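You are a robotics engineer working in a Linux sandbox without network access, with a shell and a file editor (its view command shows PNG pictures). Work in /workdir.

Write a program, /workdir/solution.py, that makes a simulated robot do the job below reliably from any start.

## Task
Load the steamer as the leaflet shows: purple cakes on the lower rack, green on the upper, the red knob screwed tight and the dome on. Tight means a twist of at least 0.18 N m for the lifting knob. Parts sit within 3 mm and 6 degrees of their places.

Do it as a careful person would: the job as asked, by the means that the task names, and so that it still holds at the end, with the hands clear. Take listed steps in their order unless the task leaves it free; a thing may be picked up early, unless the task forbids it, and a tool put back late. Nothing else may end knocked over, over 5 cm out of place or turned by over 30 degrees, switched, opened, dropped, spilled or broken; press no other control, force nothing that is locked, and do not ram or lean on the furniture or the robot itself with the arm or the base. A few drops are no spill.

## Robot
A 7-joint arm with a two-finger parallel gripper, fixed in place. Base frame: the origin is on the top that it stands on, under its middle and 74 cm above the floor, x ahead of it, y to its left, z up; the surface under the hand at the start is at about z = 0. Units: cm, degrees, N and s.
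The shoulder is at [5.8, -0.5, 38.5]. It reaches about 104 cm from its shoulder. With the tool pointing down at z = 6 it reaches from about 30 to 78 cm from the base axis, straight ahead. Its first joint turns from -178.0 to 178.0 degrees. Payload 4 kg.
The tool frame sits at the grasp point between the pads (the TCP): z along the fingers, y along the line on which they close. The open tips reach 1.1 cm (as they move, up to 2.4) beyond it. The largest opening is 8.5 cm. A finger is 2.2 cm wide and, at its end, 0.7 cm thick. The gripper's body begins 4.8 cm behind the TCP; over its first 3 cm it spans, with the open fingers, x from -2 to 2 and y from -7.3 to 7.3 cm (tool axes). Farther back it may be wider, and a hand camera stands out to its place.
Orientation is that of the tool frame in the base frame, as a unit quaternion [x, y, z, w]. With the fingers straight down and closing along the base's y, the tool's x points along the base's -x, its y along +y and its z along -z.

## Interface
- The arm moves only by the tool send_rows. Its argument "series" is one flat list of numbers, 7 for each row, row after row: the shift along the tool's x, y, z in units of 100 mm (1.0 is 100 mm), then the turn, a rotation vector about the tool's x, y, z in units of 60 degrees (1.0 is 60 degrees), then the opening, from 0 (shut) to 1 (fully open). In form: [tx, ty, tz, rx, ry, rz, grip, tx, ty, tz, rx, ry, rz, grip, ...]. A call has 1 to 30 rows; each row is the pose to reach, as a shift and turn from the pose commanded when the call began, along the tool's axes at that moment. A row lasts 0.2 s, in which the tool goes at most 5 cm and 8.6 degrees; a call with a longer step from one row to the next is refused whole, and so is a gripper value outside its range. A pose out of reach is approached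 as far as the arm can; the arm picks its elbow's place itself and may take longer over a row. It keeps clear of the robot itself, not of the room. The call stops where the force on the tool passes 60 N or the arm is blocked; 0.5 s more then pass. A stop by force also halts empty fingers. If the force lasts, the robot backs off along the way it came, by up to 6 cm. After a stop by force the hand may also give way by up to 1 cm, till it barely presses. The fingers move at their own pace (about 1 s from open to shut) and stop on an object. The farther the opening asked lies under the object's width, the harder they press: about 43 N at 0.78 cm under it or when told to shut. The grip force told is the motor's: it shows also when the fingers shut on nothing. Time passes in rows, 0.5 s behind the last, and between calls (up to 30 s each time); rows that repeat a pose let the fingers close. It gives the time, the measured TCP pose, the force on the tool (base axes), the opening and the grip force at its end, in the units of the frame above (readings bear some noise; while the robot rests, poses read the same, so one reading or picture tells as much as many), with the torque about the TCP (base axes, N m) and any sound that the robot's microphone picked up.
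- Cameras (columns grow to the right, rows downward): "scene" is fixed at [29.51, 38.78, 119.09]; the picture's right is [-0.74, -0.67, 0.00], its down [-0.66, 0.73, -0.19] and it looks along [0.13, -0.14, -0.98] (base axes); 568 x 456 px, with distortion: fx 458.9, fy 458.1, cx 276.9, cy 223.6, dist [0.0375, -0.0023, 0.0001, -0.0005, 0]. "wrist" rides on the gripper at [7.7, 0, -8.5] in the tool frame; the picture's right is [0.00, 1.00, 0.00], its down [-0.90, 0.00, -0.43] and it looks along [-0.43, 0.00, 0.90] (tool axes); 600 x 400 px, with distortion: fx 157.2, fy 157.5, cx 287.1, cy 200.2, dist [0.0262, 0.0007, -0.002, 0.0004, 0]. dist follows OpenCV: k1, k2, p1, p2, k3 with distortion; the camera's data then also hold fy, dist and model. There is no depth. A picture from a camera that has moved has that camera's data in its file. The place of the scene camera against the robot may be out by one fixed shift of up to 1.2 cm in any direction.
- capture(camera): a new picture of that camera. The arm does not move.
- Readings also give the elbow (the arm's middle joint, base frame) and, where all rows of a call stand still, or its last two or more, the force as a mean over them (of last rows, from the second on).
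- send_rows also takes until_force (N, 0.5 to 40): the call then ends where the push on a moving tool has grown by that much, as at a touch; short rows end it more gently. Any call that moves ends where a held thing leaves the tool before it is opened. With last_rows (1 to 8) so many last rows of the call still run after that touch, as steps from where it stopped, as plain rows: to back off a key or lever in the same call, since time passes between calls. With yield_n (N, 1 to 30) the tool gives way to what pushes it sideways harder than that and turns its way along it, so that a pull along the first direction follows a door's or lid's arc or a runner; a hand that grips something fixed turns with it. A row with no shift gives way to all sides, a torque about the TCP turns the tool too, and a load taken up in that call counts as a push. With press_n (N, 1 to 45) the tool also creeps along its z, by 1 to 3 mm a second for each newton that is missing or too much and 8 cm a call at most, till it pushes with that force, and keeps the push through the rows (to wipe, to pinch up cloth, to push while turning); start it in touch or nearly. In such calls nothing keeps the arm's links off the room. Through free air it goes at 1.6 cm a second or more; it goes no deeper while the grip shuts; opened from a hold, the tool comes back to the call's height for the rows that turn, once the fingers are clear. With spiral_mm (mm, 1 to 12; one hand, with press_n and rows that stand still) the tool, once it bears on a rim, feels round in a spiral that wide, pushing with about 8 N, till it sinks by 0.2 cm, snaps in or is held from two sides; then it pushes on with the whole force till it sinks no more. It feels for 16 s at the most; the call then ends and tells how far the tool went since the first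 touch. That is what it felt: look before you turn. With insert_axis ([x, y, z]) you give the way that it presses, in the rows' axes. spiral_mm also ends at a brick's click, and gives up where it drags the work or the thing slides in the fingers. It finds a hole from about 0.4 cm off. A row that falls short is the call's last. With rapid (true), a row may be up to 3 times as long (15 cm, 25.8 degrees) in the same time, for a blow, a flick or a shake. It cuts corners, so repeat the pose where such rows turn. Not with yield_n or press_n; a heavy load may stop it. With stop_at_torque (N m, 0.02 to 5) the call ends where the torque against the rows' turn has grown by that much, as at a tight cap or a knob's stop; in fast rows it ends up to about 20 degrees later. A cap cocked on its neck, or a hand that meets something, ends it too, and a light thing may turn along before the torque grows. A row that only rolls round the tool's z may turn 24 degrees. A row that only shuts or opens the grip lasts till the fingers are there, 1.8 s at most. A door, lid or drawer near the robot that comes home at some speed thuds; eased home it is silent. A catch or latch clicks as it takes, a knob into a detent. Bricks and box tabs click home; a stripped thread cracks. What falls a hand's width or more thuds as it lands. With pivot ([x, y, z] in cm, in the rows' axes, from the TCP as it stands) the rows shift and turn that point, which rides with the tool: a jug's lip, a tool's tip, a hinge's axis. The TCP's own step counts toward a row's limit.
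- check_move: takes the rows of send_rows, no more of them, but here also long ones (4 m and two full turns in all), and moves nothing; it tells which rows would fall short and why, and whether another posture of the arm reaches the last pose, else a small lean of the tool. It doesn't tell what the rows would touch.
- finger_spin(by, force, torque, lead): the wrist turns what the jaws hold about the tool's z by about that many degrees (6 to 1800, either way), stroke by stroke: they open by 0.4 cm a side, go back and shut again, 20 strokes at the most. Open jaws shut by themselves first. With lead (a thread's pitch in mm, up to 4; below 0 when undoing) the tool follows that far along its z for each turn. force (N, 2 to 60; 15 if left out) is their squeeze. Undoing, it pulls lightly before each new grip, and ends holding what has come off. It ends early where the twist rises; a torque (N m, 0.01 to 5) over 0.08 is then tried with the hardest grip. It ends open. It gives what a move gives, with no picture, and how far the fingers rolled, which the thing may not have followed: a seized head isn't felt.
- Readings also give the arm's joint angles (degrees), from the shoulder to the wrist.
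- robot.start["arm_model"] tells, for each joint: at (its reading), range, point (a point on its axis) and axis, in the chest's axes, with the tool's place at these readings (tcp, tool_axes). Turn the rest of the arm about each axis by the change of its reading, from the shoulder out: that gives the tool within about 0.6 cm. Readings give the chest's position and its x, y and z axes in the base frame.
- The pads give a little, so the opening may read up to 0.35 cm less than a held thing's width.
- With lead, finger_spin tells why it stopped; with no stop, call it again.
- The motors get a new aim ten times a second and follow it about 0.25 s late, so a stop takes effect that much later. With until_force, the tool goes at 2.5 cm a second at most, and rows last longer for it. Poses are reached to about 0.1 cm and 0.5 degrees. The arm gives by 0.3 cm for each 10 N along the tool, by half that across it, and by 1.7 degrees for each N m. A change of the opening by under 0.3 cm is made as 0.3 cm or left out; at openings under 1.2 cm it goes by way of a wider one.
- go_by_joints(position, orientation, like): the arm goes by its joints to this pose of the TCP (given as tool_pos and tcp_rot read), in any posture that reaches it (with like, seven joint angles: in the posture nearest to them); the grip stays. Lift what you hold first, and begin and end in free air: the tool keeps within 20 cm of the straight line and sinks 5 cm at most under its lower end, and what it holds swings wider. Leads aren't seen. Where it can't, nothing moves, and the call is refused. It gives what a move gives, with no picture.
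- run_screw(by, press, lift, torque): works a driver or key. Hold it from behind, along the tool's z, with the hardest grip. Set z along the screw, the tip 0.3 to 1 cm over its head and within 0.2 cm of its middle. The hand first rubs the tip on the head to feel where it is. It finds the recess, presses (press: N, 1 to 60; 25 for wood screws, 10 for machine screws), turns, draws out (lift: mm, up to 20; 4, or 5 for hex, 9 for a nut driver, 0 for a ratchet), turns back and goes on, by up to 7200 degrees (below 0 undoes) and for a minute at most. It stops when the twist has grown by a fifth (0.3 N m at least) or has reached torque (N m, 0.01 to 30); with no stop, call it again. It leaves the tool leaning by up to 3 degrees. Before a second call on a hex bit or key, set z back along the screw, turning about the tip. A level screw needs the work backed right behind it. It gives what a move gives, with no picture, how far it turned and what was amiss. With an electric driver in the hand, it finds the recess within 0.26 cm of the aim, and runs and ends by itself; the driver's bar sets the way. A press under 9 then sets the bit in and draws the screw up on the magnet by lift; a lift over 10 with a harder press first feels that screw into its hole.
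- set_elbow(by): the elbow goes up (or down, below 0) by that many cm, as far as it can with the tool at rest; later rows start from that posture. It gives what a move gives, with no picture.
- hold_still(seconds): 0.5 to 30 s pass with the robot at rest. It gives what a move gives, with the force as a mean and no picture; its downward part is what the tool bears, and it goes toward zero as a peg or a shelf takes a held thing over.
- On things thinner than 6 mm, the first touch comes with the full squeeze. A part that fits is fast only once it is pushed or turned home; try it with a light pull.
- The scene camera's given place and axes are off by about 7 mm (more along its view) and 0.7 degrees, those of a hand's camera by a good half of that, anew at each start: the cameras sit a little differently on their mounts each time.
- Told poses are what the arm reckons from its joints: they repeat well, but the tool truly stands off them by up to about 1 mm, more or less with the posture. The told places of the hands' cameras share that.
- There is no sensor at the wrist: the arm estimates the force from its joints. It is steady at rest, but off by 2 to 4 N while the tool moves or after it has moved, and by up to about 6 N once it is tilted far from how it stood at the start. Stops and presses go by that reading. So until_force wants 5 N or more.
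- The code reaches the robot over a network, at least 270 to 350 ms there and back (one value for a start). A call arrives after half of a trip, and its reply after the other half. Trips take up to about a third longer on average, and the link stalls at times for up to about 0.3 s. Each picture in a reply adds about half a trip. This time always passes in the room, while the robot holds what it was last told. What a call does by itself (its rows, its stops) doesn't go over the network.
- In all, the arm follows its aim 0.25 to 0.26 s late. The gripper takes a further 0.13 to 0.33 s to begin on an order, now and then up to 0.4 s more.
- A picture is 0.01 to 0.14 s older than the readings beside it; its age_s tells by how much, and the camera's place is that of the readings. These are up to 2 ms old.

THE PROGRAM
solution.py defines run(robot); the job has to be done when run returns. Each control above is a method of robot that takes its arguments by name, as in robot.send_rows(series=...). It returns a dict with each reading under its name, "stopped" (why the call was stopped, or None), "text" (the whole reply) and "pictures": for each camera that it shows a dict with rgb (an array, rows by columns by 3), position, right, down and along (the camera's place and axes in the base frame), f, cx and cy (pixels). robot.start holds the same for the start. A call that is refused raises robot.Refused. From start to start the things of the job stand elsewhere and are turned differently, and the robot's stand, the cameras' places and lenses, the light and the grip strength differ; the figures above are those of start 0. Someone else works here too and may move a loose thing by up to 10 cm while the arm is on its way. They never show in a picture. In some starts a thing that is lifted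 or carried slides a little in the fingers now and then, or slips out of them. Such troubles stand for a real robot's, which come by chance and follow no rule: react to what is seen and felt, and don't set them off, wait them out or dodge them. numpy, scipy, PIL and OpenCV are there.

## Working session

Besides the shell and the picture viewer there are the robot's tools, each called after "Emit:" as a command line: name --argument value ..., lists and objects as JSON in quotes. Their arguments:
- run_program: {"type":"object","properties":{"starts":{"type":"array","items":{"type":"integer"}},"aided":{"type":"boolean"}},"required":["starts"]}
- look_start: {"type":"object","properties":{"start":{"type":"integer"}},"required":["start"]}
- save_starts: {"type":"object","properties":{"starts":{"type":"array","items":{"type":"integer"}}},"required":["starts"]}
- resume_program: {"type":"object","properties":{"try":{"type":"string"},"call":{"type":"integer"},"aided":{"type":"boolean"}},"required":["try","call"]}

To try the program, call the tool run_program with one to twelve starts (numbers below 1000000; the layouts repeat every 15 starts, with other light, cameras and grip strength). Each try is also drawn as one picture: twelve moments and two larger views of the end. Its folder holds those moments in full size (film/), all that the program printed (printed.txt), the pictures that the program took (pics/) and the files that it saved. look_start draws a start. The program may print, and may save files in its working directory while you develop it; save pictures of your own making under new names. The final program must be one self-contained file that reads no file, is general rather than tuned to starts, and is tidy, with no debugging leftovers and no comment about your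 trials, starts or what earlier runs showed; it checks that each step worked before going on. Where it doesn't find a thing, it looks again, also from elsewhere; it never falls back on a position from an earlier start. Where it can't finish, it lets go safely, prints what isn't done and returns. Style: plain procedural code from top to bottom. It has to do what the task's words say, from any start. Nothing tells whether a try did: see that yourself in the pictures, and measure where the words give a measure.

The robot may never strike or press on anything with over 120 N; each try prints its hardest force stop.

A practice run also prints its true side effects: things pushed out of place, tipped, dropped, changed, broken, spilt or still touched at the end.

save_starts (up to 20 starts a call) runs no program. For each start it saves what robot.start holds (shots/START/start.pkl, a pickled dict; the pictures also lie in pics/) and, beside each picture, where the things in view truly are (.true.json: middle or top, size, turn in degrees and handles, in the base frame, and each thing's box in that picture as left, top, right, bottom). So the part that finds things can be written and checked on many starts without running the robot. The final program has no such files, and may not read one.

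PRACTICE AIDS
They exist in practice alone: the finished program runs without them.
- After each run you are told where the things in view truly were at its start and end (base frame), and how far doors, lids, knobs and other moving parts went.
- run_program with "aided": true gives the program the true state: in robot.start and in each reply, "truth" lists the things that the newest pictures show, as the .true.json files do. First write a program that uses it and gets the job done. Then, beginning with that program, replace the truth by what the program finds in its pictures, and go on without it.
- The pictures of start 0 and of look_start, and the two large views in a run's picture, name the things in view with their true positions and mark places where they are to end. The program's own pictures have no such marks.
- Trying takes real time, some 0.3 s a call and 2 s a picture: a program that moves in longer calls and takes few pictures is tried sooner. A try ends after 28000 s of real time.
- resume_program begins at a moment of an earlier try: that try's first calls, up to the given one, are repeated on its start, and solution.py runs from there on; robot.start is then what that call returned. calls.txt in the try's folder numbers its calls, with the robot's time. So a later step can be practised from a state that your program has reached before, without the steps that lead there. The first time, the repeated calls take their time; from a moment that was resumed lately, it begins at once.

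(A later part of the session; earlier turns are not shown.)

View /workdir/dev/a.png

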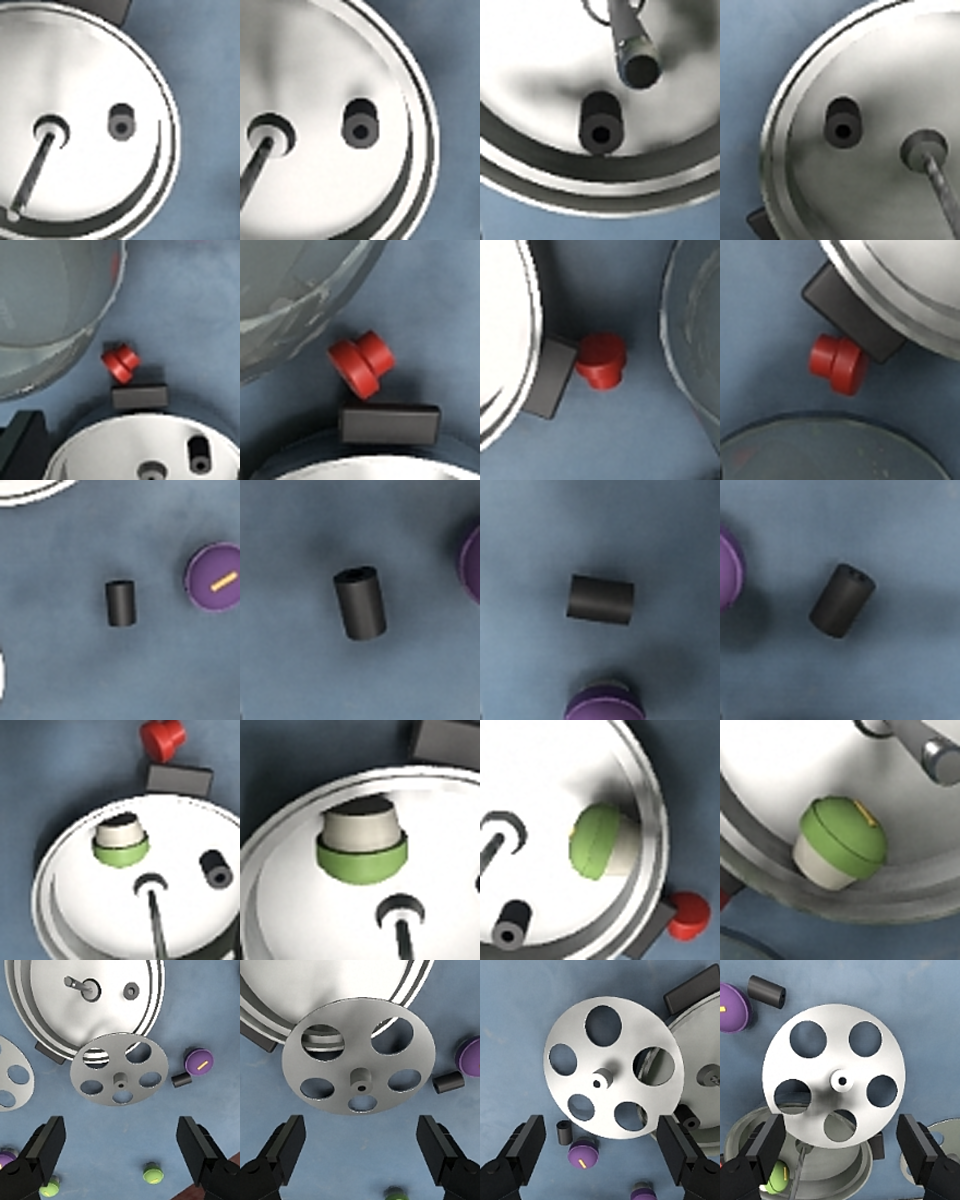

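```bash
cd /workdir/dev; wc -l src/*; cat mk.sh; cat src/a_head.py src/b_pic.py
```

```text
  148 src/a_head.py
   97 src/b_pic.py
  190 src/c_find.py
  279 src/d_move.py
  162 src/e_survey.py
  212 src/f_hand.py
  341 src/g_job.py
   76 src/z_run.py
 1505 total
#!/bin/bash
cd /workdir; cat dev/src/*.py > dev/main.py
if [ "$1" = clean ]; then cp dev/main.py solution.py; else cat dev/main.py dev/dbg.py > solution.py; fi
python3 -m pyflakes dev/main.py 2>/dev/null; python3 -m py_compile solution.py; wc -l dev/main.py
python3 - <<'F'
import ast,builtins
t=ast.parse(open('/workdir/solution.py').read());A=list(ast.walk(t))
fn={n.name for n in A if isinstance(n,(ast.FunctionDef,ast.ClassDef))}
defs=fn|{n.id for n in A if isinstance(n,ast.Name) and isinstance(n.ctx,ast.Store)}|{a.arg for a in A if isinstance(a,ast.arg)}|set(dir(builtins))|{(a.asname or a.name) for n in A if isinstance(n,(ast.Import,ast.ImportFrom)) for a in n.names}|{h.name for h in A if isinstance(h,ast.ExceptHandler)}
used={n.id for n in A if isinstance(n,ast.Name) and isinstance(n.ctx,ast.Load)}
print('undefined',used-defs,'unused',fn-used-{'run','__init__','__getattr__'})
F
"""Load the rice cake steamer as its leaflet shows.

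The order is: spacer, lower rack, five purple cakes, spacer, upper rack, five green cakes,
red knob, dome. All is found with the cameras. Units are cm, degrees and N, in the base frame.
The hand's attitude is given by its face (the compass direction of the tool's x, where the
camera sits) and its lean (how far the fingers tip from straight down toward that side).
"""
import cv2
import numpy as np
from scipy.spatial.transform import Rotation

# The robot
SHOULDER = np.array([6.0, 0.0, 38.5])
UPPER_ARM, FOREARM, HAND = 42.08, 31.43, 30.95
WIDEST = 8.5
UP = np.array([0.0, 0.0, 1.0])
STAND = np.array([(0, 0, 11, 7), (6, 0, 5, 45), (-5, 18, 4, 150)], float)  # foot, first link and mast
PLATE = np.array([(1, 0, 0, 12), (-1, 0, 0, 9), (0, 1, 0, 22.5), (0, -1, 0, 12), (0, 0, 1, 10), (0, 0, -1, -7)], float)


class Trouble(Exception):
    """A step cannot be done."""


class Record:
    """A bag of named values."""

    def __init__(self, **values):
        vars(self).update(values)


def copy_of(record, **changes):
    return Record(**{**vars(record), **changes})


# What the program knows so far; run() fills it in.
W = Record()


# ---------------------------------------------------------------- geometry

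def wrap(angle, period=360.0):
    return (angle + period / 2) % period - period / 2


def toward(angle):
    """Level unit vector(s) in a compass direction."""
    a = np.radians(angle)
    return np.stack([np.cos(a), np.sin(a), 0 * a], -1)


def bearing(vector):
    return np.degrees(np.arctan2(vector[1], vector[0]))


def at(place, z):
    return np.array([place[0], place[1], z], float)


def apart(a, b):
    """Level distance."""
    return np.hypot(a[0] - b[0], a[1] - b[1])


def circle(radius, z, count):
    return radius * toward(np.arange(count) * 360.0 / count) + z * UP


def attitude(face, lean=0.0):
    return Rotation.from_euler("ZY", [face, -lean], degrees=True).as_matrix() * [1, -1, -1]


def ramp(value, zero, one):
    return np.clip((value - zero) / (one - zero), 0, 1)


def fingertip(gap):
    """How far the tips reach beyond the TCP at this opening."""
    return 2.47 - 0.0235 * (gap - 0.9) ** 2


# How each kind shows from above: colour, height, radius of its core, radii of a ring round it
# that should not have that colour, and how much that ring counts.
SPOTS = {"pan": [("grey", 4.45, 10.0, 10.8, 12.3, 1.0), ("bright", 4.45, 10.0, 10.8, 12.3, 1.0)],
         "dome": [("black", 14.5, 1.4, 3.2, 4.4, 1.0), ("grey", 7.0, 9.0, 12.0, 14.0, 0.5)],
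         "rack": [("grey", 0.2, 8.2, 8.8, 9.9, 1.0)],
         "spacer": [("black", 1.7, 0.8, 2.2, 3.1, 2.0)],
         "knob": [("red", 2.0, 1.2, 2.4, 3.3, 2.0)],
         "purple cake": [("purple", 2.6, 1.9, 3.0, 3.8, 1.5)],
         "green cake": [("green", 2.6, 1.9, 3.0, 3.8, 1.5)]}

# The kinds as convex solids of revolution, each given by rings (radius, height).
CUP = [[(1.7, 0), (1.95, 1.3)], [(2.28, 1.3), (2.36, 2.5), (1.9, 3.15), (1.45, 3.52), (0.75, 3.75), (0, 3.8)]]
SOLIDS = {"pan": [[(9.3, 0), (10.3, 4.45)], [(0.4, 4.45), (0.4, 13.4)]],
          "dome": [[(9.35, 0), (9.35, 8.75), (8.55, 9.7), (7.67, 10.7), (6.1, 11.5), (4, 12.1)],
                   [(2.0, 12.3), (2.0, 12.6)], [(1.75, 13.7), (1.75, 14.95)]],
          "rack": [[(8.37, 0), (8.37, 0.2)], [(1.1, 0.2), (1.1, 2.3)]],
          "spacer": [[(1.1, 0), (1.1, 2.9), (0.94, 3.1)]],
          "knob": [[(1.1, 0), (1.29, 0.5), (1.57, 2.2), (1.44, 2.4)]],
          "purple cake": CUP, "green cake": CUP}
LEAFLET = np.array([(-1, 0, 0, 0), (1, 0, 0, 19.3), (0, 0, 1, 26.5), (-0.866, 0, 0.5, 0.3)])  # its profile, as planes
ROD = 13.4  # the height of the rod's top
SUNK = 1.3  # how far a cake's cup hangs below its rack
HOLES = 5.6 * toward(90 + 72 * np.array([0, 2, 4, 1, 3]))  # in an order that keeps a rack in balance

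# How each kind is gripped: height of the grasp point, how far that lies beyond the TCP,
# the width there, and the openings before and in the grip.
GRIPS = {"dome": (14.5, 0.7, 3.5, 5.8, 2.8), "rack": (1.7, 1.4, 2.25, 4.2, 1.6), "spacer": (2.3, 1.3, 2.1, 4.0, 1.6),
         "knob": (1.95, 1.2, 3.15, 5.0, 2.7), "purple cake": (2.05, 1.4, 4.65, 6.0, 4.2), "green cake": (2.05, 1.4, 4.65, 6.0, 4.2)}

# The kit in the order of the search: kind, number, and the least score that counts as found.
KIT = [("pan", 1, 0.52), ("dome", 1, 0.5), ("rack", 2, 0.45), ("purple cake", 5, 0.5), ("green cake", 5, 0.5),
       ("knob", 1, 0.55), ("spacer", 2, 0.45)]


def turned(angle):
    return Rotation.from_euler("z", angle, degrees=True).as_matrix()


def new_thing(kind, place, yaw=0.0):
    """A thing's place is the middle of its underside."""
    return Record(kind=kind, place=np.array(place, float), axes=turned(yaw), fitted=False, cakes=0)


def yaw_of(thing):
    return bearing(thing.axes[:, 0])


def tilt_of(thing):
    return np.degrees(np.arccos(min(thing.axes[2, 2], 1.0)))


def radius_of(kind):
    return max(r for solid in SOLIDS[kind] for r, _ in solid)


def body_points(thing):
    return thing.place + np.vstack([circle(r, z, 24) for solid in SOLIDS[thing.kind] for r, z in solid]) @ thing.axes.T


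def posts_of(thing):
    """Upright cylinders (x, y, radius, top) that enclose a thing."""
    posts = [(*thing.place[:2], r, thing.place[2] + z) for solid in SOLIDS[thing.kind] for r, z in solid[1:]]
    if thing.kind == "pan":
        posts += [(*(thing.place + thing.axes @ (x, y, 0))[:2], 1.9, 3.7) for x in (-10.8, 10.8) for y in (-1, 1)]
    return posts


# ---------------------------------------------------------------- pictures

def log_colour(rgb):
    """Red against green, blue against green, and brightness, all as logarithms."""
    red, green, blue = cv2.split(np.log(cv2.GaussianBlur(rgb.astype(np.float32), (0, 0), 0.9) + 8))
    return red - green, blue - green, (red + green + blue) / 3


def table_tint(rgb):
    """The colour of the blue table top in this camera."""
    a, b, light = log_colour(rgb)
    lit = light > np.log(45)
    bluest = lit & (b - a > np.percentile((b - a)[lit], 80))
    return np.median(a[bluest]), np.median(b[bluest])


def make_view(picture, tint):
    """A picture with its camera and, for each colour, a map of how well the pixels match it."""
    a, b, light = log_colour(picture["rgb"])
    a, b = a - tint[0], b - tint[1]
    off = np.hypot(a, b)
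    table = ramp(off, 0.13, 0.07)
    grey = (1 - table) * ramp(np.hypot(a - 0.16, b + 0.16), 0.3, 0.2)
    lit, weight = (cv2.resize(cv2.GaussianBlur(cv2.resize(image, (75, 50), interpolation=cv2.INTER_AREA), (0, 0), 2.5), a.shape[::-1])
                   for image in ((table + 0.003) * light, table + 0.003))
    shade = lit / weight - light  # how much darker than the table near by
    axes = np.c_[picture["right"], picture["down"], picture["along"]]
    return Record(
        origin=np.array(picture["position"], float), axes=Rotation.from_matrix(axes).as_matrix(),
        focal=np.array([picture["f"], picture["fy"]]), middle=np.array([picture["cx"], picture["cy"]]),
        dist=picture["dist"], clear=np.ones_like(a), on_hand=False,
        smooth=np.sqrt(cv2.GaussianBlur(picture["rgb"].astype(np.float32), (0, 0), 0.6) + 4),
        colours={
            "table": table,
            "grey": grey,
            "bright": grey * ramp(shade, 0.0, -0.3),
            "floor": ramp(a, 0.28, 0.38) * ramp(b, 0.0, -0.06),
            "green": ramp(-b - abs(a), 0.28, 0.45),
            "purple": ramp(a, 0.2, 0.33) * ramp(b, -0.02, 0.1),
            "red": ramp(a, 0.4, 0.55) * ramp(b, 0.1, 0.0) * ramp(b, -0.7, -0.5),
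            "black": ramp(shade, 0.15, 0.55) * ramp(off, 0.45, 0.35) * (1 - 0.6 * table)})


def camera(view, mount=None):
    """Place and axes of a view's camera, with the hand camera's mounting error taken out."""
    if not view.on_hand:
        return view.origin, view.axes
    mount = W.mount if mount is None else mount
    return view.origin + view.axes @ mount[:3], view.axes @ Rotation.from_rotvec(mount[3:], degrees=True).as_matrix()


def project(view, points, mount=None):
    """Pixels of points; those behind or far beside the camera fall outside the picture."""
    origin, axes = camera(view, mount)
    local = (points - origin) @ axes
    x, y = (np.clip(local[..., i] / np.maximum(local[..., 2], 1e-3), -3, 3) for i in (0, 1))
    k1, k2, p1, p2 = view.dist[:4]
    r2 = x * x + y * y
    k = 1 + k1 * np.minimum(r2, 6) + k2 * np.minimum(r2, 6) ** 2
    bent = np.stack([x * k + 2 * p1 * x * y + p2 * (r2 + 2 * x * x), y * k + p1 * (r2 + 2 * y * y) + 2 * p2 * x * y], -1)
    return bent * view.focal + view.middle


def sample(image, pixels):
    """Values of an image at a 2-D array of pixels; zero outside."""
    return cv2.remap(image, pixels.astype(np.float32), None, cv2.INTER_LINEAR)


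def level_grid(middle, half, step):
    """Points of a square on the table; rows run along y and columns along x."""
    line = np.arange(-half, half + step / 2, step)
    x, y = np.meshgrid(middle[0] + line, middle[1] + line)
    return np.stack([x, y, 0 * x], -1)


def colour_share(views, colour, grid):
    """For each grid point, the share of the views that see this colour there, and how many see it."""
    total, count = 0, 0
    for view in views:
        pixels = project(view, grid)
        seen = sample(view.clear, pixels)
        total, count = total + seen * sample(view.colours[colour], pixels), count + seen
    return total / np.maximum(count, 1e-3), count


def find_table(views):
    """Corners of the convex outline round the robot and the table top, as far as that has been seen."""
    grid = level_grid((50, 0), 100, 1.0)
    share, _ = colour_share(views, "table", grid)
    mask = cv2.morphologyEx((share > 0.45).astype(np.uint8), cv2.MORPH_OPEN, np.ones((4, 4), np.uint8))
    _, labels, stats, _ = cv2.connectedComponentsWithStats(mask)
    areas = stats[1:, cv2.CC_STAT_AREA]
    top = np.isin(labels, 1 + np.flatnonzero(areas > 0.2 * areas.max()))
    outline = cv2.convexHull(np.vstack([grid[top], SHOULDER + circle(17, 0, 12)])[:, :2].astype(np.float32))
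    return cv2.approxPolyDP(outline, 1.0, True)[:, 0].astype(float)
```

```bash
cd /workdir/dev; cat src/c_find.py src/d_move.py
```

```text
# ---------------------------------------------------------------- finding things

def ring_filter(inner, outer, step):
    line = np.arange(-int(outer / step), int(outer / step) + 1) * step
    radius = np.hypot(*np.meshgrid(line, line))
    ring = ((radius >= inner) & (radius <= outer)).astype(np.float32)
    return ring / ring.sum()


def spot_score(views, grid, colour, z, core, inner, outer, strict):
    points, step = grid + z * UP, grid[0, 1, 0] - grid[0, 0, 0]
    total, weights = 0, 0
    for view in views:
        pixels = project(view, points)
        seen = sample(view.clear, pixels)
        match = seen * sample(view.colours[colour], pixels)
        (hit, inside), (spill, around) = ([cv2.filter2D(image, -1, ring_filter(*radii, step)) for image in (match, seen)]
                                          for radii in ((0, core), (inner, outer)))
        sight = camera(view)[0] - points
        weight = ramp(inside, 0.4, 0.9) * ramp(around, 0.1, 0.4) * (sight[..., 2] / np.linalg.norm(sight, axis=-1)) ** 4
        total = total + weight * (hit / (inside + 1e-3) - strict * spill / (around + 1e-3))
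        weights = weights + weight
    return total / (weights + 0.04)


def evidence(views, kind, grid):
    """For each grid point, how much the views look as if a thing of this kind stood there (up to 1)."""
    return np.mean([spot_score(views, grid, *spot) for spot in SPOTS[kind]], 0)


def peaks(score, grid, count, spacing):
    """The best few places of a score map, with their scores."""
    score, found = score.copy(), []
    for _ in range(count):
        best = np.unravel_index(score.argmax(), score.shape)
        away = np.linalg.norm(grid - grid[best], axis=-1)
        weight = np.maximum(score - 0.8 * score[best], 0) * (away < spacing / 2) + 1e-9 * (away == 0)
        found.append(((grid * weight[..., None]).sum((0, 1)) / weight.sum(), float(score[best])))
        score[away < spacing] = -1
    return found


def on_table(grid, margin):
    mask = np.zeros(grid.shape[:2], np.uint8)
    step = grid[0, 1, 0] - grid[0, 0, 0]
    cv2.fillConvexPoly(mask, np.round((W.table - grid[0, 0, :2]) / step).astype(np.int32), 1)
    return (cv2.distanceTransform(mask, cv2.DIST_L2, 3) * step > margin) & (block_distance(grid + 8 * UP, PLATE) > -1)


def hide(view, points, margin):
    """Mark the outline of some points as hidden in a view."""
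    origin, axes = camera(view)
    points = ((points[:, None] + points) / 2).reshape(-1, 3) if len(points) < 12 else points
    points = points[(points - origin) @ axes[:, 2] > 0.3]
    if len(points) < 3:
        return
    outline = cv2.convexHull(np.round(project(view, points)).astype(np.int32))
    cv2.fillConvexPoly(view.clear, outline, 0)
    if margin:
        cv2.polylines(view.clear, [outline], True, 0, 2 * margin)


def without(views, bodies):
    """Copies of views in which some bodies, each given by points, are marked as hiding what is behind."""
    copies = [copy_of(view, clear=view.clear.copy()) for view in views]
    for view in copies:
        for points in bodies:
            hide(view, points, 2)
    return copies


# ---------------------------------------------------------------- measuring by edges

def solids_of(kind):
    return [np.vstack([circle(r, z, 48) for r, z in solid]) for solid in SOLIDS[kind]]


def shape(thing):
    """The convex parts whose outlines show, lowest first, each with 1 (a body), -1 (a hole) or 0 (a bright line)."""
    if thing.kind == "leaflet":
        return [(np.array([(x, y, z) for x, z in ((0, 0.4), (14.9, 26.2)) for y in (-21, 21)]), 1)]
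    if thing.kind == "pan":
        handle = np.array([(x, y, z) for x in (9, 12.2) for y in (-2.25, 2.25) for z in (3.1, 3.6)])
        return [(handle, 1), (handle * [-1, 1, 1], 1), (circle(10.3, 4.45, 90), 1)]
    if thing.kind == "rack":
        cakes = [hole - SUNK * UP + solids_of("green cake")[1] for hole in HOLES[:thing.cakes]]
        return ([(circle(8.37, 0.15, 90), 1)] + [(hole + circle(2.05, 0.15, 36), -1) for hole in HOLES[thing.cakes:]]
                + [(points, 1) for points in solids_of("rack")[1:] + cakes])
    parts = [(points, 1) for points in solids_of(thing.kind)]
    if thing.kind == "dome":
        parts.insert(1, (circle(9.37, 0.75, 90), 0))
    if "cake" in thing.kind:
        parts.append((np.array([(x, y, z) for x in (-0.9, 0.9) for y in (-0.17, 0.17) for z in (3.77, 3.85)]), 1))
    return parts


def outline(view, parts, place, axes, mount):
    """Rows of (point in the thing's frame, pixel, normal in the picture, is it a line) along the visible outline."""
    rows = np.zeros((0, 8))
    for points, sign in parts:
        pixels = project(view, place + points @ axes.T, mount)
        corners = cv2.convexHull(pixels.astype(np.float32), returnPoints=False)[:, 0]
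        ring = np.c_[points, pixels][np.r_[corners, corners[0]]]
        sides = np.diff(ring, axis=0)
        lengths = np.hypot(sides[:, 3], sides[:, 4]) + 1e-9
        normals = np.c_[sides[:, 4], -sides[:, 3]] / lengths[:, None]
        rows = rows[((rows[:, None, 3:5] - ring[:-1, 3:]) * normals).sum(-1).max(1) > 1]
        run = np.r_[0, np.cumsum(lengths)]
        steps = np.arange(0.5, run[-1], 1.5)
        k = np.searchsorted(run, steps) - 1
        spots = ring[k, :3] + sides[k, :3] * ((steps - run[k]) / lengths[k])[:, None]
        rows = np.vstack([rows, np.c_[spots, project(view, place + spots @ axes.T, mount), (sign or 1) * normals[k], 0 * k + (sign == 0)]])
    return rows[sample(view.clear, rows[None, :, 3:5])[0] > 0.99] if len(rows) else rows


def snap(view, rows, reach):
    """Move outline pixels to the best edge or line within reach; those without one are dropped."""
    if not len(rows):
        return rows
    steps = np.arange(-reach - 0.5, reach + 0.51, 0.5)

    def across(image, offset):
        return sample(image, rows[:, None, 3:5] + (steps + offset)[:, None] * rows[:, None, 5:7])

    edge = np.linalg.norm(across(view.smooth, 0.5) - across(view.smooth, -0.5), axis=2)
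    line = (2 * across(view.smooth, 0) - across(view.smooth, -2) - across(view.smooth, 2)).mean(2)
    onto_table = np.maximum(across(view.colours["table"], 2) - across(view.colours["table"], -1), 0)[:, 1:-1]
    strength = np.where(rows[:, 7:], line, edge)
    before, here, after = strength[:, :-2], strength[:, 1:-1], strength[:, 2:]
    crest = (here >= before) & (here > after) & (here > 0.35)
    merit = crest * here * (1 + 6 * onto_table) * np.exp(-0.5 * (steps[1:-1] / reach) ** 2)
    best = np.arange(len(rows)), merit.argmax(1)
    offset = steps[1:-1] + 0.25 * (before - after) / np.minimum(before - 2 * here + after, -1e-6)
    return np.c_[rows[:, :3], rows[:, 3:5] + offset[best][:, None] * rows[:, 5:7], rows[:, 5:]][crest[best]]


def fit(views, thing, spread, reaches=(4, 3, 2, 2), face=0.0, mount_spread=(0, 0)):
    """A copy of the thing, moved so that its outline lies on the pictures' edges.

    The spread tells how far it may be off along and about the axes of a level frame turned to the face.
    The copy's quality is the share of its outline that has an edge under it.
    """
    parts, frame = shape(thing), turned(face)
    spread = np.r_[spread, np.repeat(mount_spread, 3), 0.2]  # the last lets bright things look a little larger
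    free = np.diag(spread)[spread > 0]

    def state(u):
        x = u @ free
        turn = Rotation.from_rotvec(frame @ x[3:6], degrees=True).as_matrix()
        return thing.place + frame @ x[:3], turn @ thing.axes, W.mount + x[6:12], x[12]

    def misses(u):
        place, axes, mount, swell = state(u)
        return np.concatenate([((project(view, place + rows[:, :3] @ axes.T, mount) - rows[:, 3:5]) * rows[:, 5:7]).sum(1) + swell
                               for view, rows in zip(views, edges)])

    u = np.zeros(len(free))
    for reach in reaches:
        lines = [outline(view, parts, *state(u)[:3]) for view in views]
        edges = [snap(view, rows, reach) for view, rows in zip(views, lines)]
        for _ in range(3):
            miss = misses(u)
            slopes = np.array([misses(u + 1e-3 * unit) - miss for unit in np.eye(len(u))]) / 1e-3
            weighted = slopes / (1 + (4 * miss / reach) ** 2)
            u = u - np.linalg.solve(weighted @ slopes.T + np.eye(len(u)), weighted @ miss + u)
    place, axes, mount, _ = state(u)
    quality = (abs(misses(u)) < 0.7).sum() / (sum(map(len, lines)) + 5)
    return copy_of(thing, place=place, axes=axes, mount=mount, quality=quality)


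def best_of(fits):
    return max(fits, key=lambda found: found.quality)


def fit_any_yaw(views, thing, spread, period, **options):
    """The best of the fits that begin at yaws all round."""
    rough = best_of(fit(views, new_thing(thing.kind, thing.place, yaw), spread, (5, 3)) for yaw in np.arange(0, period, 9))
    return fit(views, rough, spread, **options)


def strip_direction(view, cake):
    """The direction of the yellow strip on a cake."""
    grid = level_grid((0, 0), 1, 0.05)
    grid = grid[np.linalg.norm(grid, axis=-1) < 0.95]
    red = sample(view.smooth, project(view, cake.place + (grid + 3.8 * UP) @ cake.axes.T)[None])[0] @ [1, -0.5, -0.5]
    weight = ramp(red, *(np.median(red) + np.array([0.35, 0.7]) * (red.max() - np.median(red) + 1e-3))) + 1e-9
    along = np.linalg.eigh(np.cov(grid[:, :2].T, aweights=weight))[1][:, 1]
    return bearing(cake.axes[:, :2] @ along)


# ---------------------------------------------------------------- room to move
# A stance of the hand is (x, y, z, face, lean).

def stance(place, z, face, lean=0.0):
    return np.array([place[0], place[1], z, face, lean], float)


def raised(hand, by):
    return hand + [0, 0, by, 0, 0]


def heading(place):
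    return bearing(place[:2] - SHOULDER[:2])


def arm_posture(hand):
    """Joint angles, wrist and elbow for a stance, with the elbow on top."""
    axes = attitude(*hand[3:])
    wrist = hand[:3] - HAND * axes[:, 2]
    span = wrist - SHOULDER
    bend = np.arccos(np.clip((span @ span - UPPER_ARM ** 2 - FOREARM ** 2) / (2 * UPPER_ARM * FOREARM), -1, 1))
    lift = np.arctan2(np.hypot(*span[:2]), span[2]) - np.arctan2(FOREARM * np.sin(bend), UPPER_ARM + FOREARM * np.cos(bend))
    swing = bearing(span)
    elbow = SHOULDER + UPPER_ARM * (np.sin(lift) * toward(swing) + np.cos(lift) * UP)
    rest = Rotation.from_euler("ZY", [np.radians(swing), lift + bend]).as_matrix().T @ axes * [-1, -1, 1]
    twist = wrap(-bearing(rest[:, 2]), 180)
    rest = Rotation.from_euler("z", twist, degrees=True).as_matrix() @ rest
    nod, roll = np.degrees(np.arctan2([rest[0, 2], -rest[1, 0]], [rest[2, 2], rest[1, 1]]))
    return np.array([swing, np.degrees(lift), 0, np.degrees(bend), twist, nod, roll]), wrist, elbow


def reachable(hand, spare=0.0):
    joints, wrist, _ = arm_posture(hand)
    return 25 + 2 * spare < np.linalg.norm(wrist - SHOULDER) < 73.2 - spare and abs(joints[5]) < 112


def hand_balls(gap):
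    """The hand as balls (x, y, z, radius) in the tool frame."""
    y, tip = gap / 2, fingertip(gap)
    joint, knuckle = np.array([y + 2.55, tip - 4.8]), np.array([6.15, -8.7 + 0.33 * (WIDEST - gap)])
    finger = [(x, y + 0.38, tip - d, 0.4) for x in (-0.72, 0, 0.72) for d in (0.4, 1.0, 1.7)]
    finger += [(x, y + 0.65, tip - 2.7, 0.7) for x in (-0.5, 0.5)] + [(0, y + 1.2, tip - 3.9, 1.3)]
    finger += [(x, *link, 0.75) for x in (-0.7, 0.7) for link in np.linspace(joint, knuckle, 4)]
    finger += [(0, y / 2 + 1.9, -6.0, 2.0), (0, 4.4, -8.1, 1.2), (0, 2.2, -7.8, 2.1), (5.5, 2.8, -15, 2.5)]
    body = [(0, 0, -7.5, 2.1), (8.2, 0, -9.7, 2.0), (5.2, 0, -11, 2.0), (-4.2, 0, -10, 2.1), (5.5, 0, -15, 2.5)]
    body += [(0, 0, z, 4.1) for z in (-11.5, -15, -19, -23)] + [(0, 0, z, 5.5) for z in (-28, -32)]
    return np.vstack([finger, np.array(finger) * [1, -1, 1, 1], body])


def outside(a, b):
    """Distance from a body, given the distances from two of its surfaces that meet at right angles."""
    return np.hypot(np.maximum(a, 0), np.maximum(b, 0)) + np.minimum(np.maximum(a, b), 0)


def block_distance(points, block):
    """Distance from a convex block given as planes (outward normal, offset)."""
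    return (points @ block[:, :3].T - block[:, 3]).max(-1)


def plane(normal, point):
    return np.r_[normal, np.dot(normal, point)]


def post_distance(points, posts):
    """Distance from the nearest of some upright cylinders (x, y, radius, top)."""
    flat = points.reshape(-1, 3)
    least = np.full(len(flat), 50.0)
    for start in range(0, len(flat), 500):
        some = flat[start:start + 500]
        low, high = some.min(0) - 8, some.max(0) + 8
        near = posts[(posts[:, 3] > low[2]) & ((posts[:, :2] + posts[:, 2:3] > low[:2]) & (posts[:, :2] - posts[:, 2:3] < high[:2])).all(1)]
        side = np.hypot(some[:, :1] - near[:, 0], some[:, 1:2] - near[:, 1]) - near[:, 2]
        least[start:start + 500] = outside(side, some[:, 2:] - near[:, 3]).min(1, initial=50.0)
    return least.reshape(points.shape[:-1])


def room_around(balls, but=None):
    """Free room round each ball (x, y, z, radius); the thing `but` is no obstacle."""
    points = balls[..., :3]
    posts = [STAND, W.clutter] + [posts_of(thing) for thing in W.things if thing is not but and thing is not W.held]
    room = post_distance(points, np.vstack(posts))
    for block in [PLATE] + W.walls:
        room = np.minimum(room, block_distance(points, block) - 0.7)
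    for leaflet in W.leaflets:
        local = (points - leaflet.place) @ leaflet.axes
        room = np.minimum(room, outside(block_distance(local, LEAFLET), abs(local[..., 1]) - 21) - 0.2)
    return room - balls[..., 3]


def clearance(hands, gap, but=None, load=None):
    """Least free room round the hand and the forearm, and round the load (balls in the tool frame), per stance."""
    own = hand_balls(gap)
    local = own if load is None else np.vstack([own, load])
    balls = []
    for hand in hands:
        _, wrist, elbow = arm_posture(hand)
        forearm = np.linspace(wrist, elbow, 6)[1:]
        balls.append(np.vstack([np.c_[forearm, np.full(5, 5.5)],
                                np.c_[local[:, :3] @ attitude(*hand[3:]).T + hand[:3], local[:, 3]]]))
    balls = np.array(balls)
    over_table = (balls[:, :5 + len(own), 2] - balls[:, :5 + len(own), 3]).min(1)
    return np.minimum(room_around(balls, but).min(1), np.where(over_table > 0.25, 50, -1))


def elbow_room(elbow):
    return room_around(np.r_[elbow, 5.5][None])[0]


def to_polar(hand):
    return np.array([apart(hand, SHOULDER), heading(hand), hand[2], wrap(hand[3] - heading(hand)), hand[4]])


def from_polar(polar):
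    return stance(SHOULDER + polar[0] * toward(polar[1]), polar[2], polar[1] + polar[3], polar[4])


def effort(a, b):
    """Rows that the leg between two polar stances takes at full speed."""
    d = b - a
    length = np.linalg.norm([d[0], np.radians(d[1]) * max(a[0], b[0]), d[2]])
    return max(length / 4.7, np.hypot(d[1] + d[3], d[4]) / 8.0)


def route(start, goal, gap, load=None, but=None):
    """The lowest free way between two stances, as polar stances: up, round the base, and down.

    Where the direct way round is not free, it goes by the middle of the arm's range.
    """
    first, last = to_polar(start), to_polar(goal)
    if abs(W.reading["joint angles"][4]) < 90 and abs(first[3] - W.reading["joint angles"][6]) > 250:
        first[3] -= 360 * np.sign(first[3])
    ends = clearance([start, goal], gap, but, load)
    for height in np.arange(max(start[2], goal[2]), max(start[2], goal[2], 38) + 1, 2.5):
        tops = [np.r_[end[:2], height, end[3:]] for end in (first, last)]
        for top in tops:
            while abs(top[0] - 45) > 1 and not reachable(from_polar(top)):
                top[0] += np.sign(45 - top[0])
        for middle in ([], [np.r_[np.clip(top[0], 38, 50), top[1:]] for top in tops]):
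            legs = [first, tops[0], *middle, tops[1], last]
            hands = [from_polar(p) for a, b in zip(legs, legs[1:]) for p in np.linspace(a, b, int(2.5 * effort(a, b)) + 2)[1:]]
            need = [min(1.5, *(room - 0.4 + 0.25 * apart(hand, end) for room, end in zip(ends, (start, goal)))) for hand in hands]
            if all(reachable(hand, -0.15) for hand in hands[1:]) and (clearance(hands, gap, but, load) > need).all():
                return legs
    return None


# ---------------------------------------------------------------- moving

def tool_pose():
    return np.array(W.reading["tool_pos"], float), Rotation.from_quat(W.reading["tcp_rot"]).as_matrix()


def hand_now():
    place, axes = tool_pose()
    return stance(place, place[2], bearing(axes[:, 1]) + 90, np.degrees(np.arctan2(axes[2, 0], -axes[2, 2])))


def note(reading):
    """Keep a reply, and notice when a held thing is gone."""
    W.reading = reading
    if W.held and (reading["finger_gap"] < W.held.width - 0.6 or reading["grip_force"] < 3):
        kind, W.held = W.held.kind, None
        raise Trouble(f"the {kind} slipped out of the fingers")


def rows_for(hands):
    place, axes = tool_pose()
    series = []
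    for hand in hands:
        turn = Rotation.from_matrix(axes.T @ attitude(*hand[3:])).as_rotvec(degrees=True)
        series += [*((hand[:3] - place) @ axes / 10), *(turn / 60), W.opening / WIDEST]
    return [float(value) for value in series]


def shift(goal, step=2.5, guard=None):
    """A straight move. With a guard (N) it ends at a touch; tells whether it did."""
    while True:
        start = hand_now()
        change = np.r_[goal[:3] - start[:3], wrap(goal[3:] - start[3:])]
        count = int(max(np.linalg.norm(change[:3]) / step, np.hypot(*change[3:]) / 6)) + 1
        hands = [start + change * (k + 1) / count for k in range(min(count, 30))]
        note(W.robot.send_rows(series=rows_for(hands), **({"until_force": guard} if guard else {})))
        if W.reading["stopped"] and guard:
            return True
        if W.reading["stopped"] or np.linalg.norm(hand_now()[:3] - hands[-1][:3]) > 0.8:
            raise Trouble("a move was cut short")
        if count <= 30:
            return False


def raise_elbow(slack):
    """Bring the elbow back on top when the arm has let it wander sideways."""
    for _ in range(2):
        if np.linalg.norm(arm_posture(hand_now())[2] - W.reading["elbow"]) < slack:
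            return
        note(W.robot.set_elbow(by=20))
    if elbow_room(W.reading["elbow"]) < min(3, elbow_room(arm_posture(hand_now())[2]) - 6):
        raise Trouble("the elbow is too near to something")


def sweep(a, b):
    """One leg of a route, in parts that start and stop softly.

    The parts are short where the elbow has little room, and where a nearly straight wrist makes it wander.
    """
    postures = [arm_posture(from_polar(polar)) for polar in np.linspace(a, b, 9)]
    wary = any(abs(joints[5]) < 25 or elbow_room(elbow) < 14 for joints, _, elbow in postures)
    rows = effort(a, b) * (2.0 if W.held else 1.3)
    parts = int(max(rows / 28, abs(b[3] - a[3]) / 100, abs(b[3] + b[1] - a[3] - a[1]) / 140, wary * effort(a, b) / 2.5)) + 1
    time = np.linspace(0, 1, int(rows / parts) + 3)[1:]
    for part in range(parts):
        shares = (part + time - np.sin(2 * np.pi * time) * 0.045) / parts
        hands = [from_polar(a + (b - a) * share) for share in shares]
        note(W.robot.send_rows(series=rows_for(hands)))
        if W.reading["stopped"] or np.linalg.norm(hand_now()[:3] - hands[-1][:3]) > 1.0:
            raise Trouble("a move was cut short")
        raise_elbow(6 if wary else 7)


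def way_to(goal, but=None):
    return route(hand_now(), goal, max(W.opening, W.reading["finger_gap"]), W.held and W.held.load, but)


def follow(goal, but=None):
    legs = way_to(goal, but)
    if legs is None:
        raise Trouble("there is no free way for the hand")
    for a, b in zip(legs, legs[1:]):
        if effort(a, b) > 0.08:
            sweep(a, b)


def wrist_flipped():
    return not W.held and abs(W.reading["joint angles"][4]) > 100


def unflip_wrist():
    """Bring the wrist back to its usual posture, high over the table where there is most room."""
    now = to_polar(hand_now())
    goals = [from_polar([54, angle, 37, 0, 38]) for angle in range(-90, 91, 15)]
    goal = max(goals, key=lambda goal: min(clearance([goal], WIDEST)[0], 9) - abs(heading(goal) - now[1]) / 30)
    follow(from_polar([44, heading(goal), 33, *now[3:]]))
    note(W.robot.go_by_joints(position=goal[:3].tolist(), orientation=Rotation.from_matrix(attitude(*goal[3:])).as_quat().tolist(),
                              like=arm_posture(goal)[0].tolist()))


def travel(goal, but=None):
    """Go to a stance by a free way; an upright hand arrives with the wrist in its usual posture."""
    follow(goal, but)
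    if abs(goal[4]) < 5 and wrist_flipped():
        unflip_wrist()
        follow(goal, but)


def set_fingers(opening):
    W.opening = opening
    note(W.robot.send_rows(series=[0.0] * 6 + [opening / WIDEST]))


def hand_view(picture):
    """A view from the hand camera, with the fingers and the robot's stand marked as hiding what is behind."""
    view = make_view(picture, W.tint)
    view.on_hand, view.hand = True, hand_now()
    place, axes = tool_pose()
    y, tip = W.reading["finger_gap"] / 2, fingertip(W.reading["finger_gap"])
    pad = [(x, y + dy, tip - dz) for x in (-1.1, 1.1) for dy, dz in ((0, 0), (0.75, 0), (0, 3.8), (1.4, 3.0))]
    links = [(x, *yz) for x in (-1.9, 1.9) for yz in ((y + 0.3, tip - 3.0), (y + 3.0, tip - 4.6), (7.0, -8.5), (0.5, -7.0))]
    palm = [(x, side, z) for x in (-2, 2.2) for side in (-1, 3.5) for z in (-5.6, -9)]
    hide(view, np.array([(x, y, z) for x in (-9, 12) for y in (-12, 22.5) for z in (7, 10)]), 4)
    for part in (pad, links, palm):
        for side in (1, -1):
            hide(view, np.array(part) * [1, side, 1] @ axes.T + place, 2 if W.mount.any() else 12)
    return view


def look():
    return hand_view(W.robot.capture(camera="wrist")["pictures"]["wrist"])
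```

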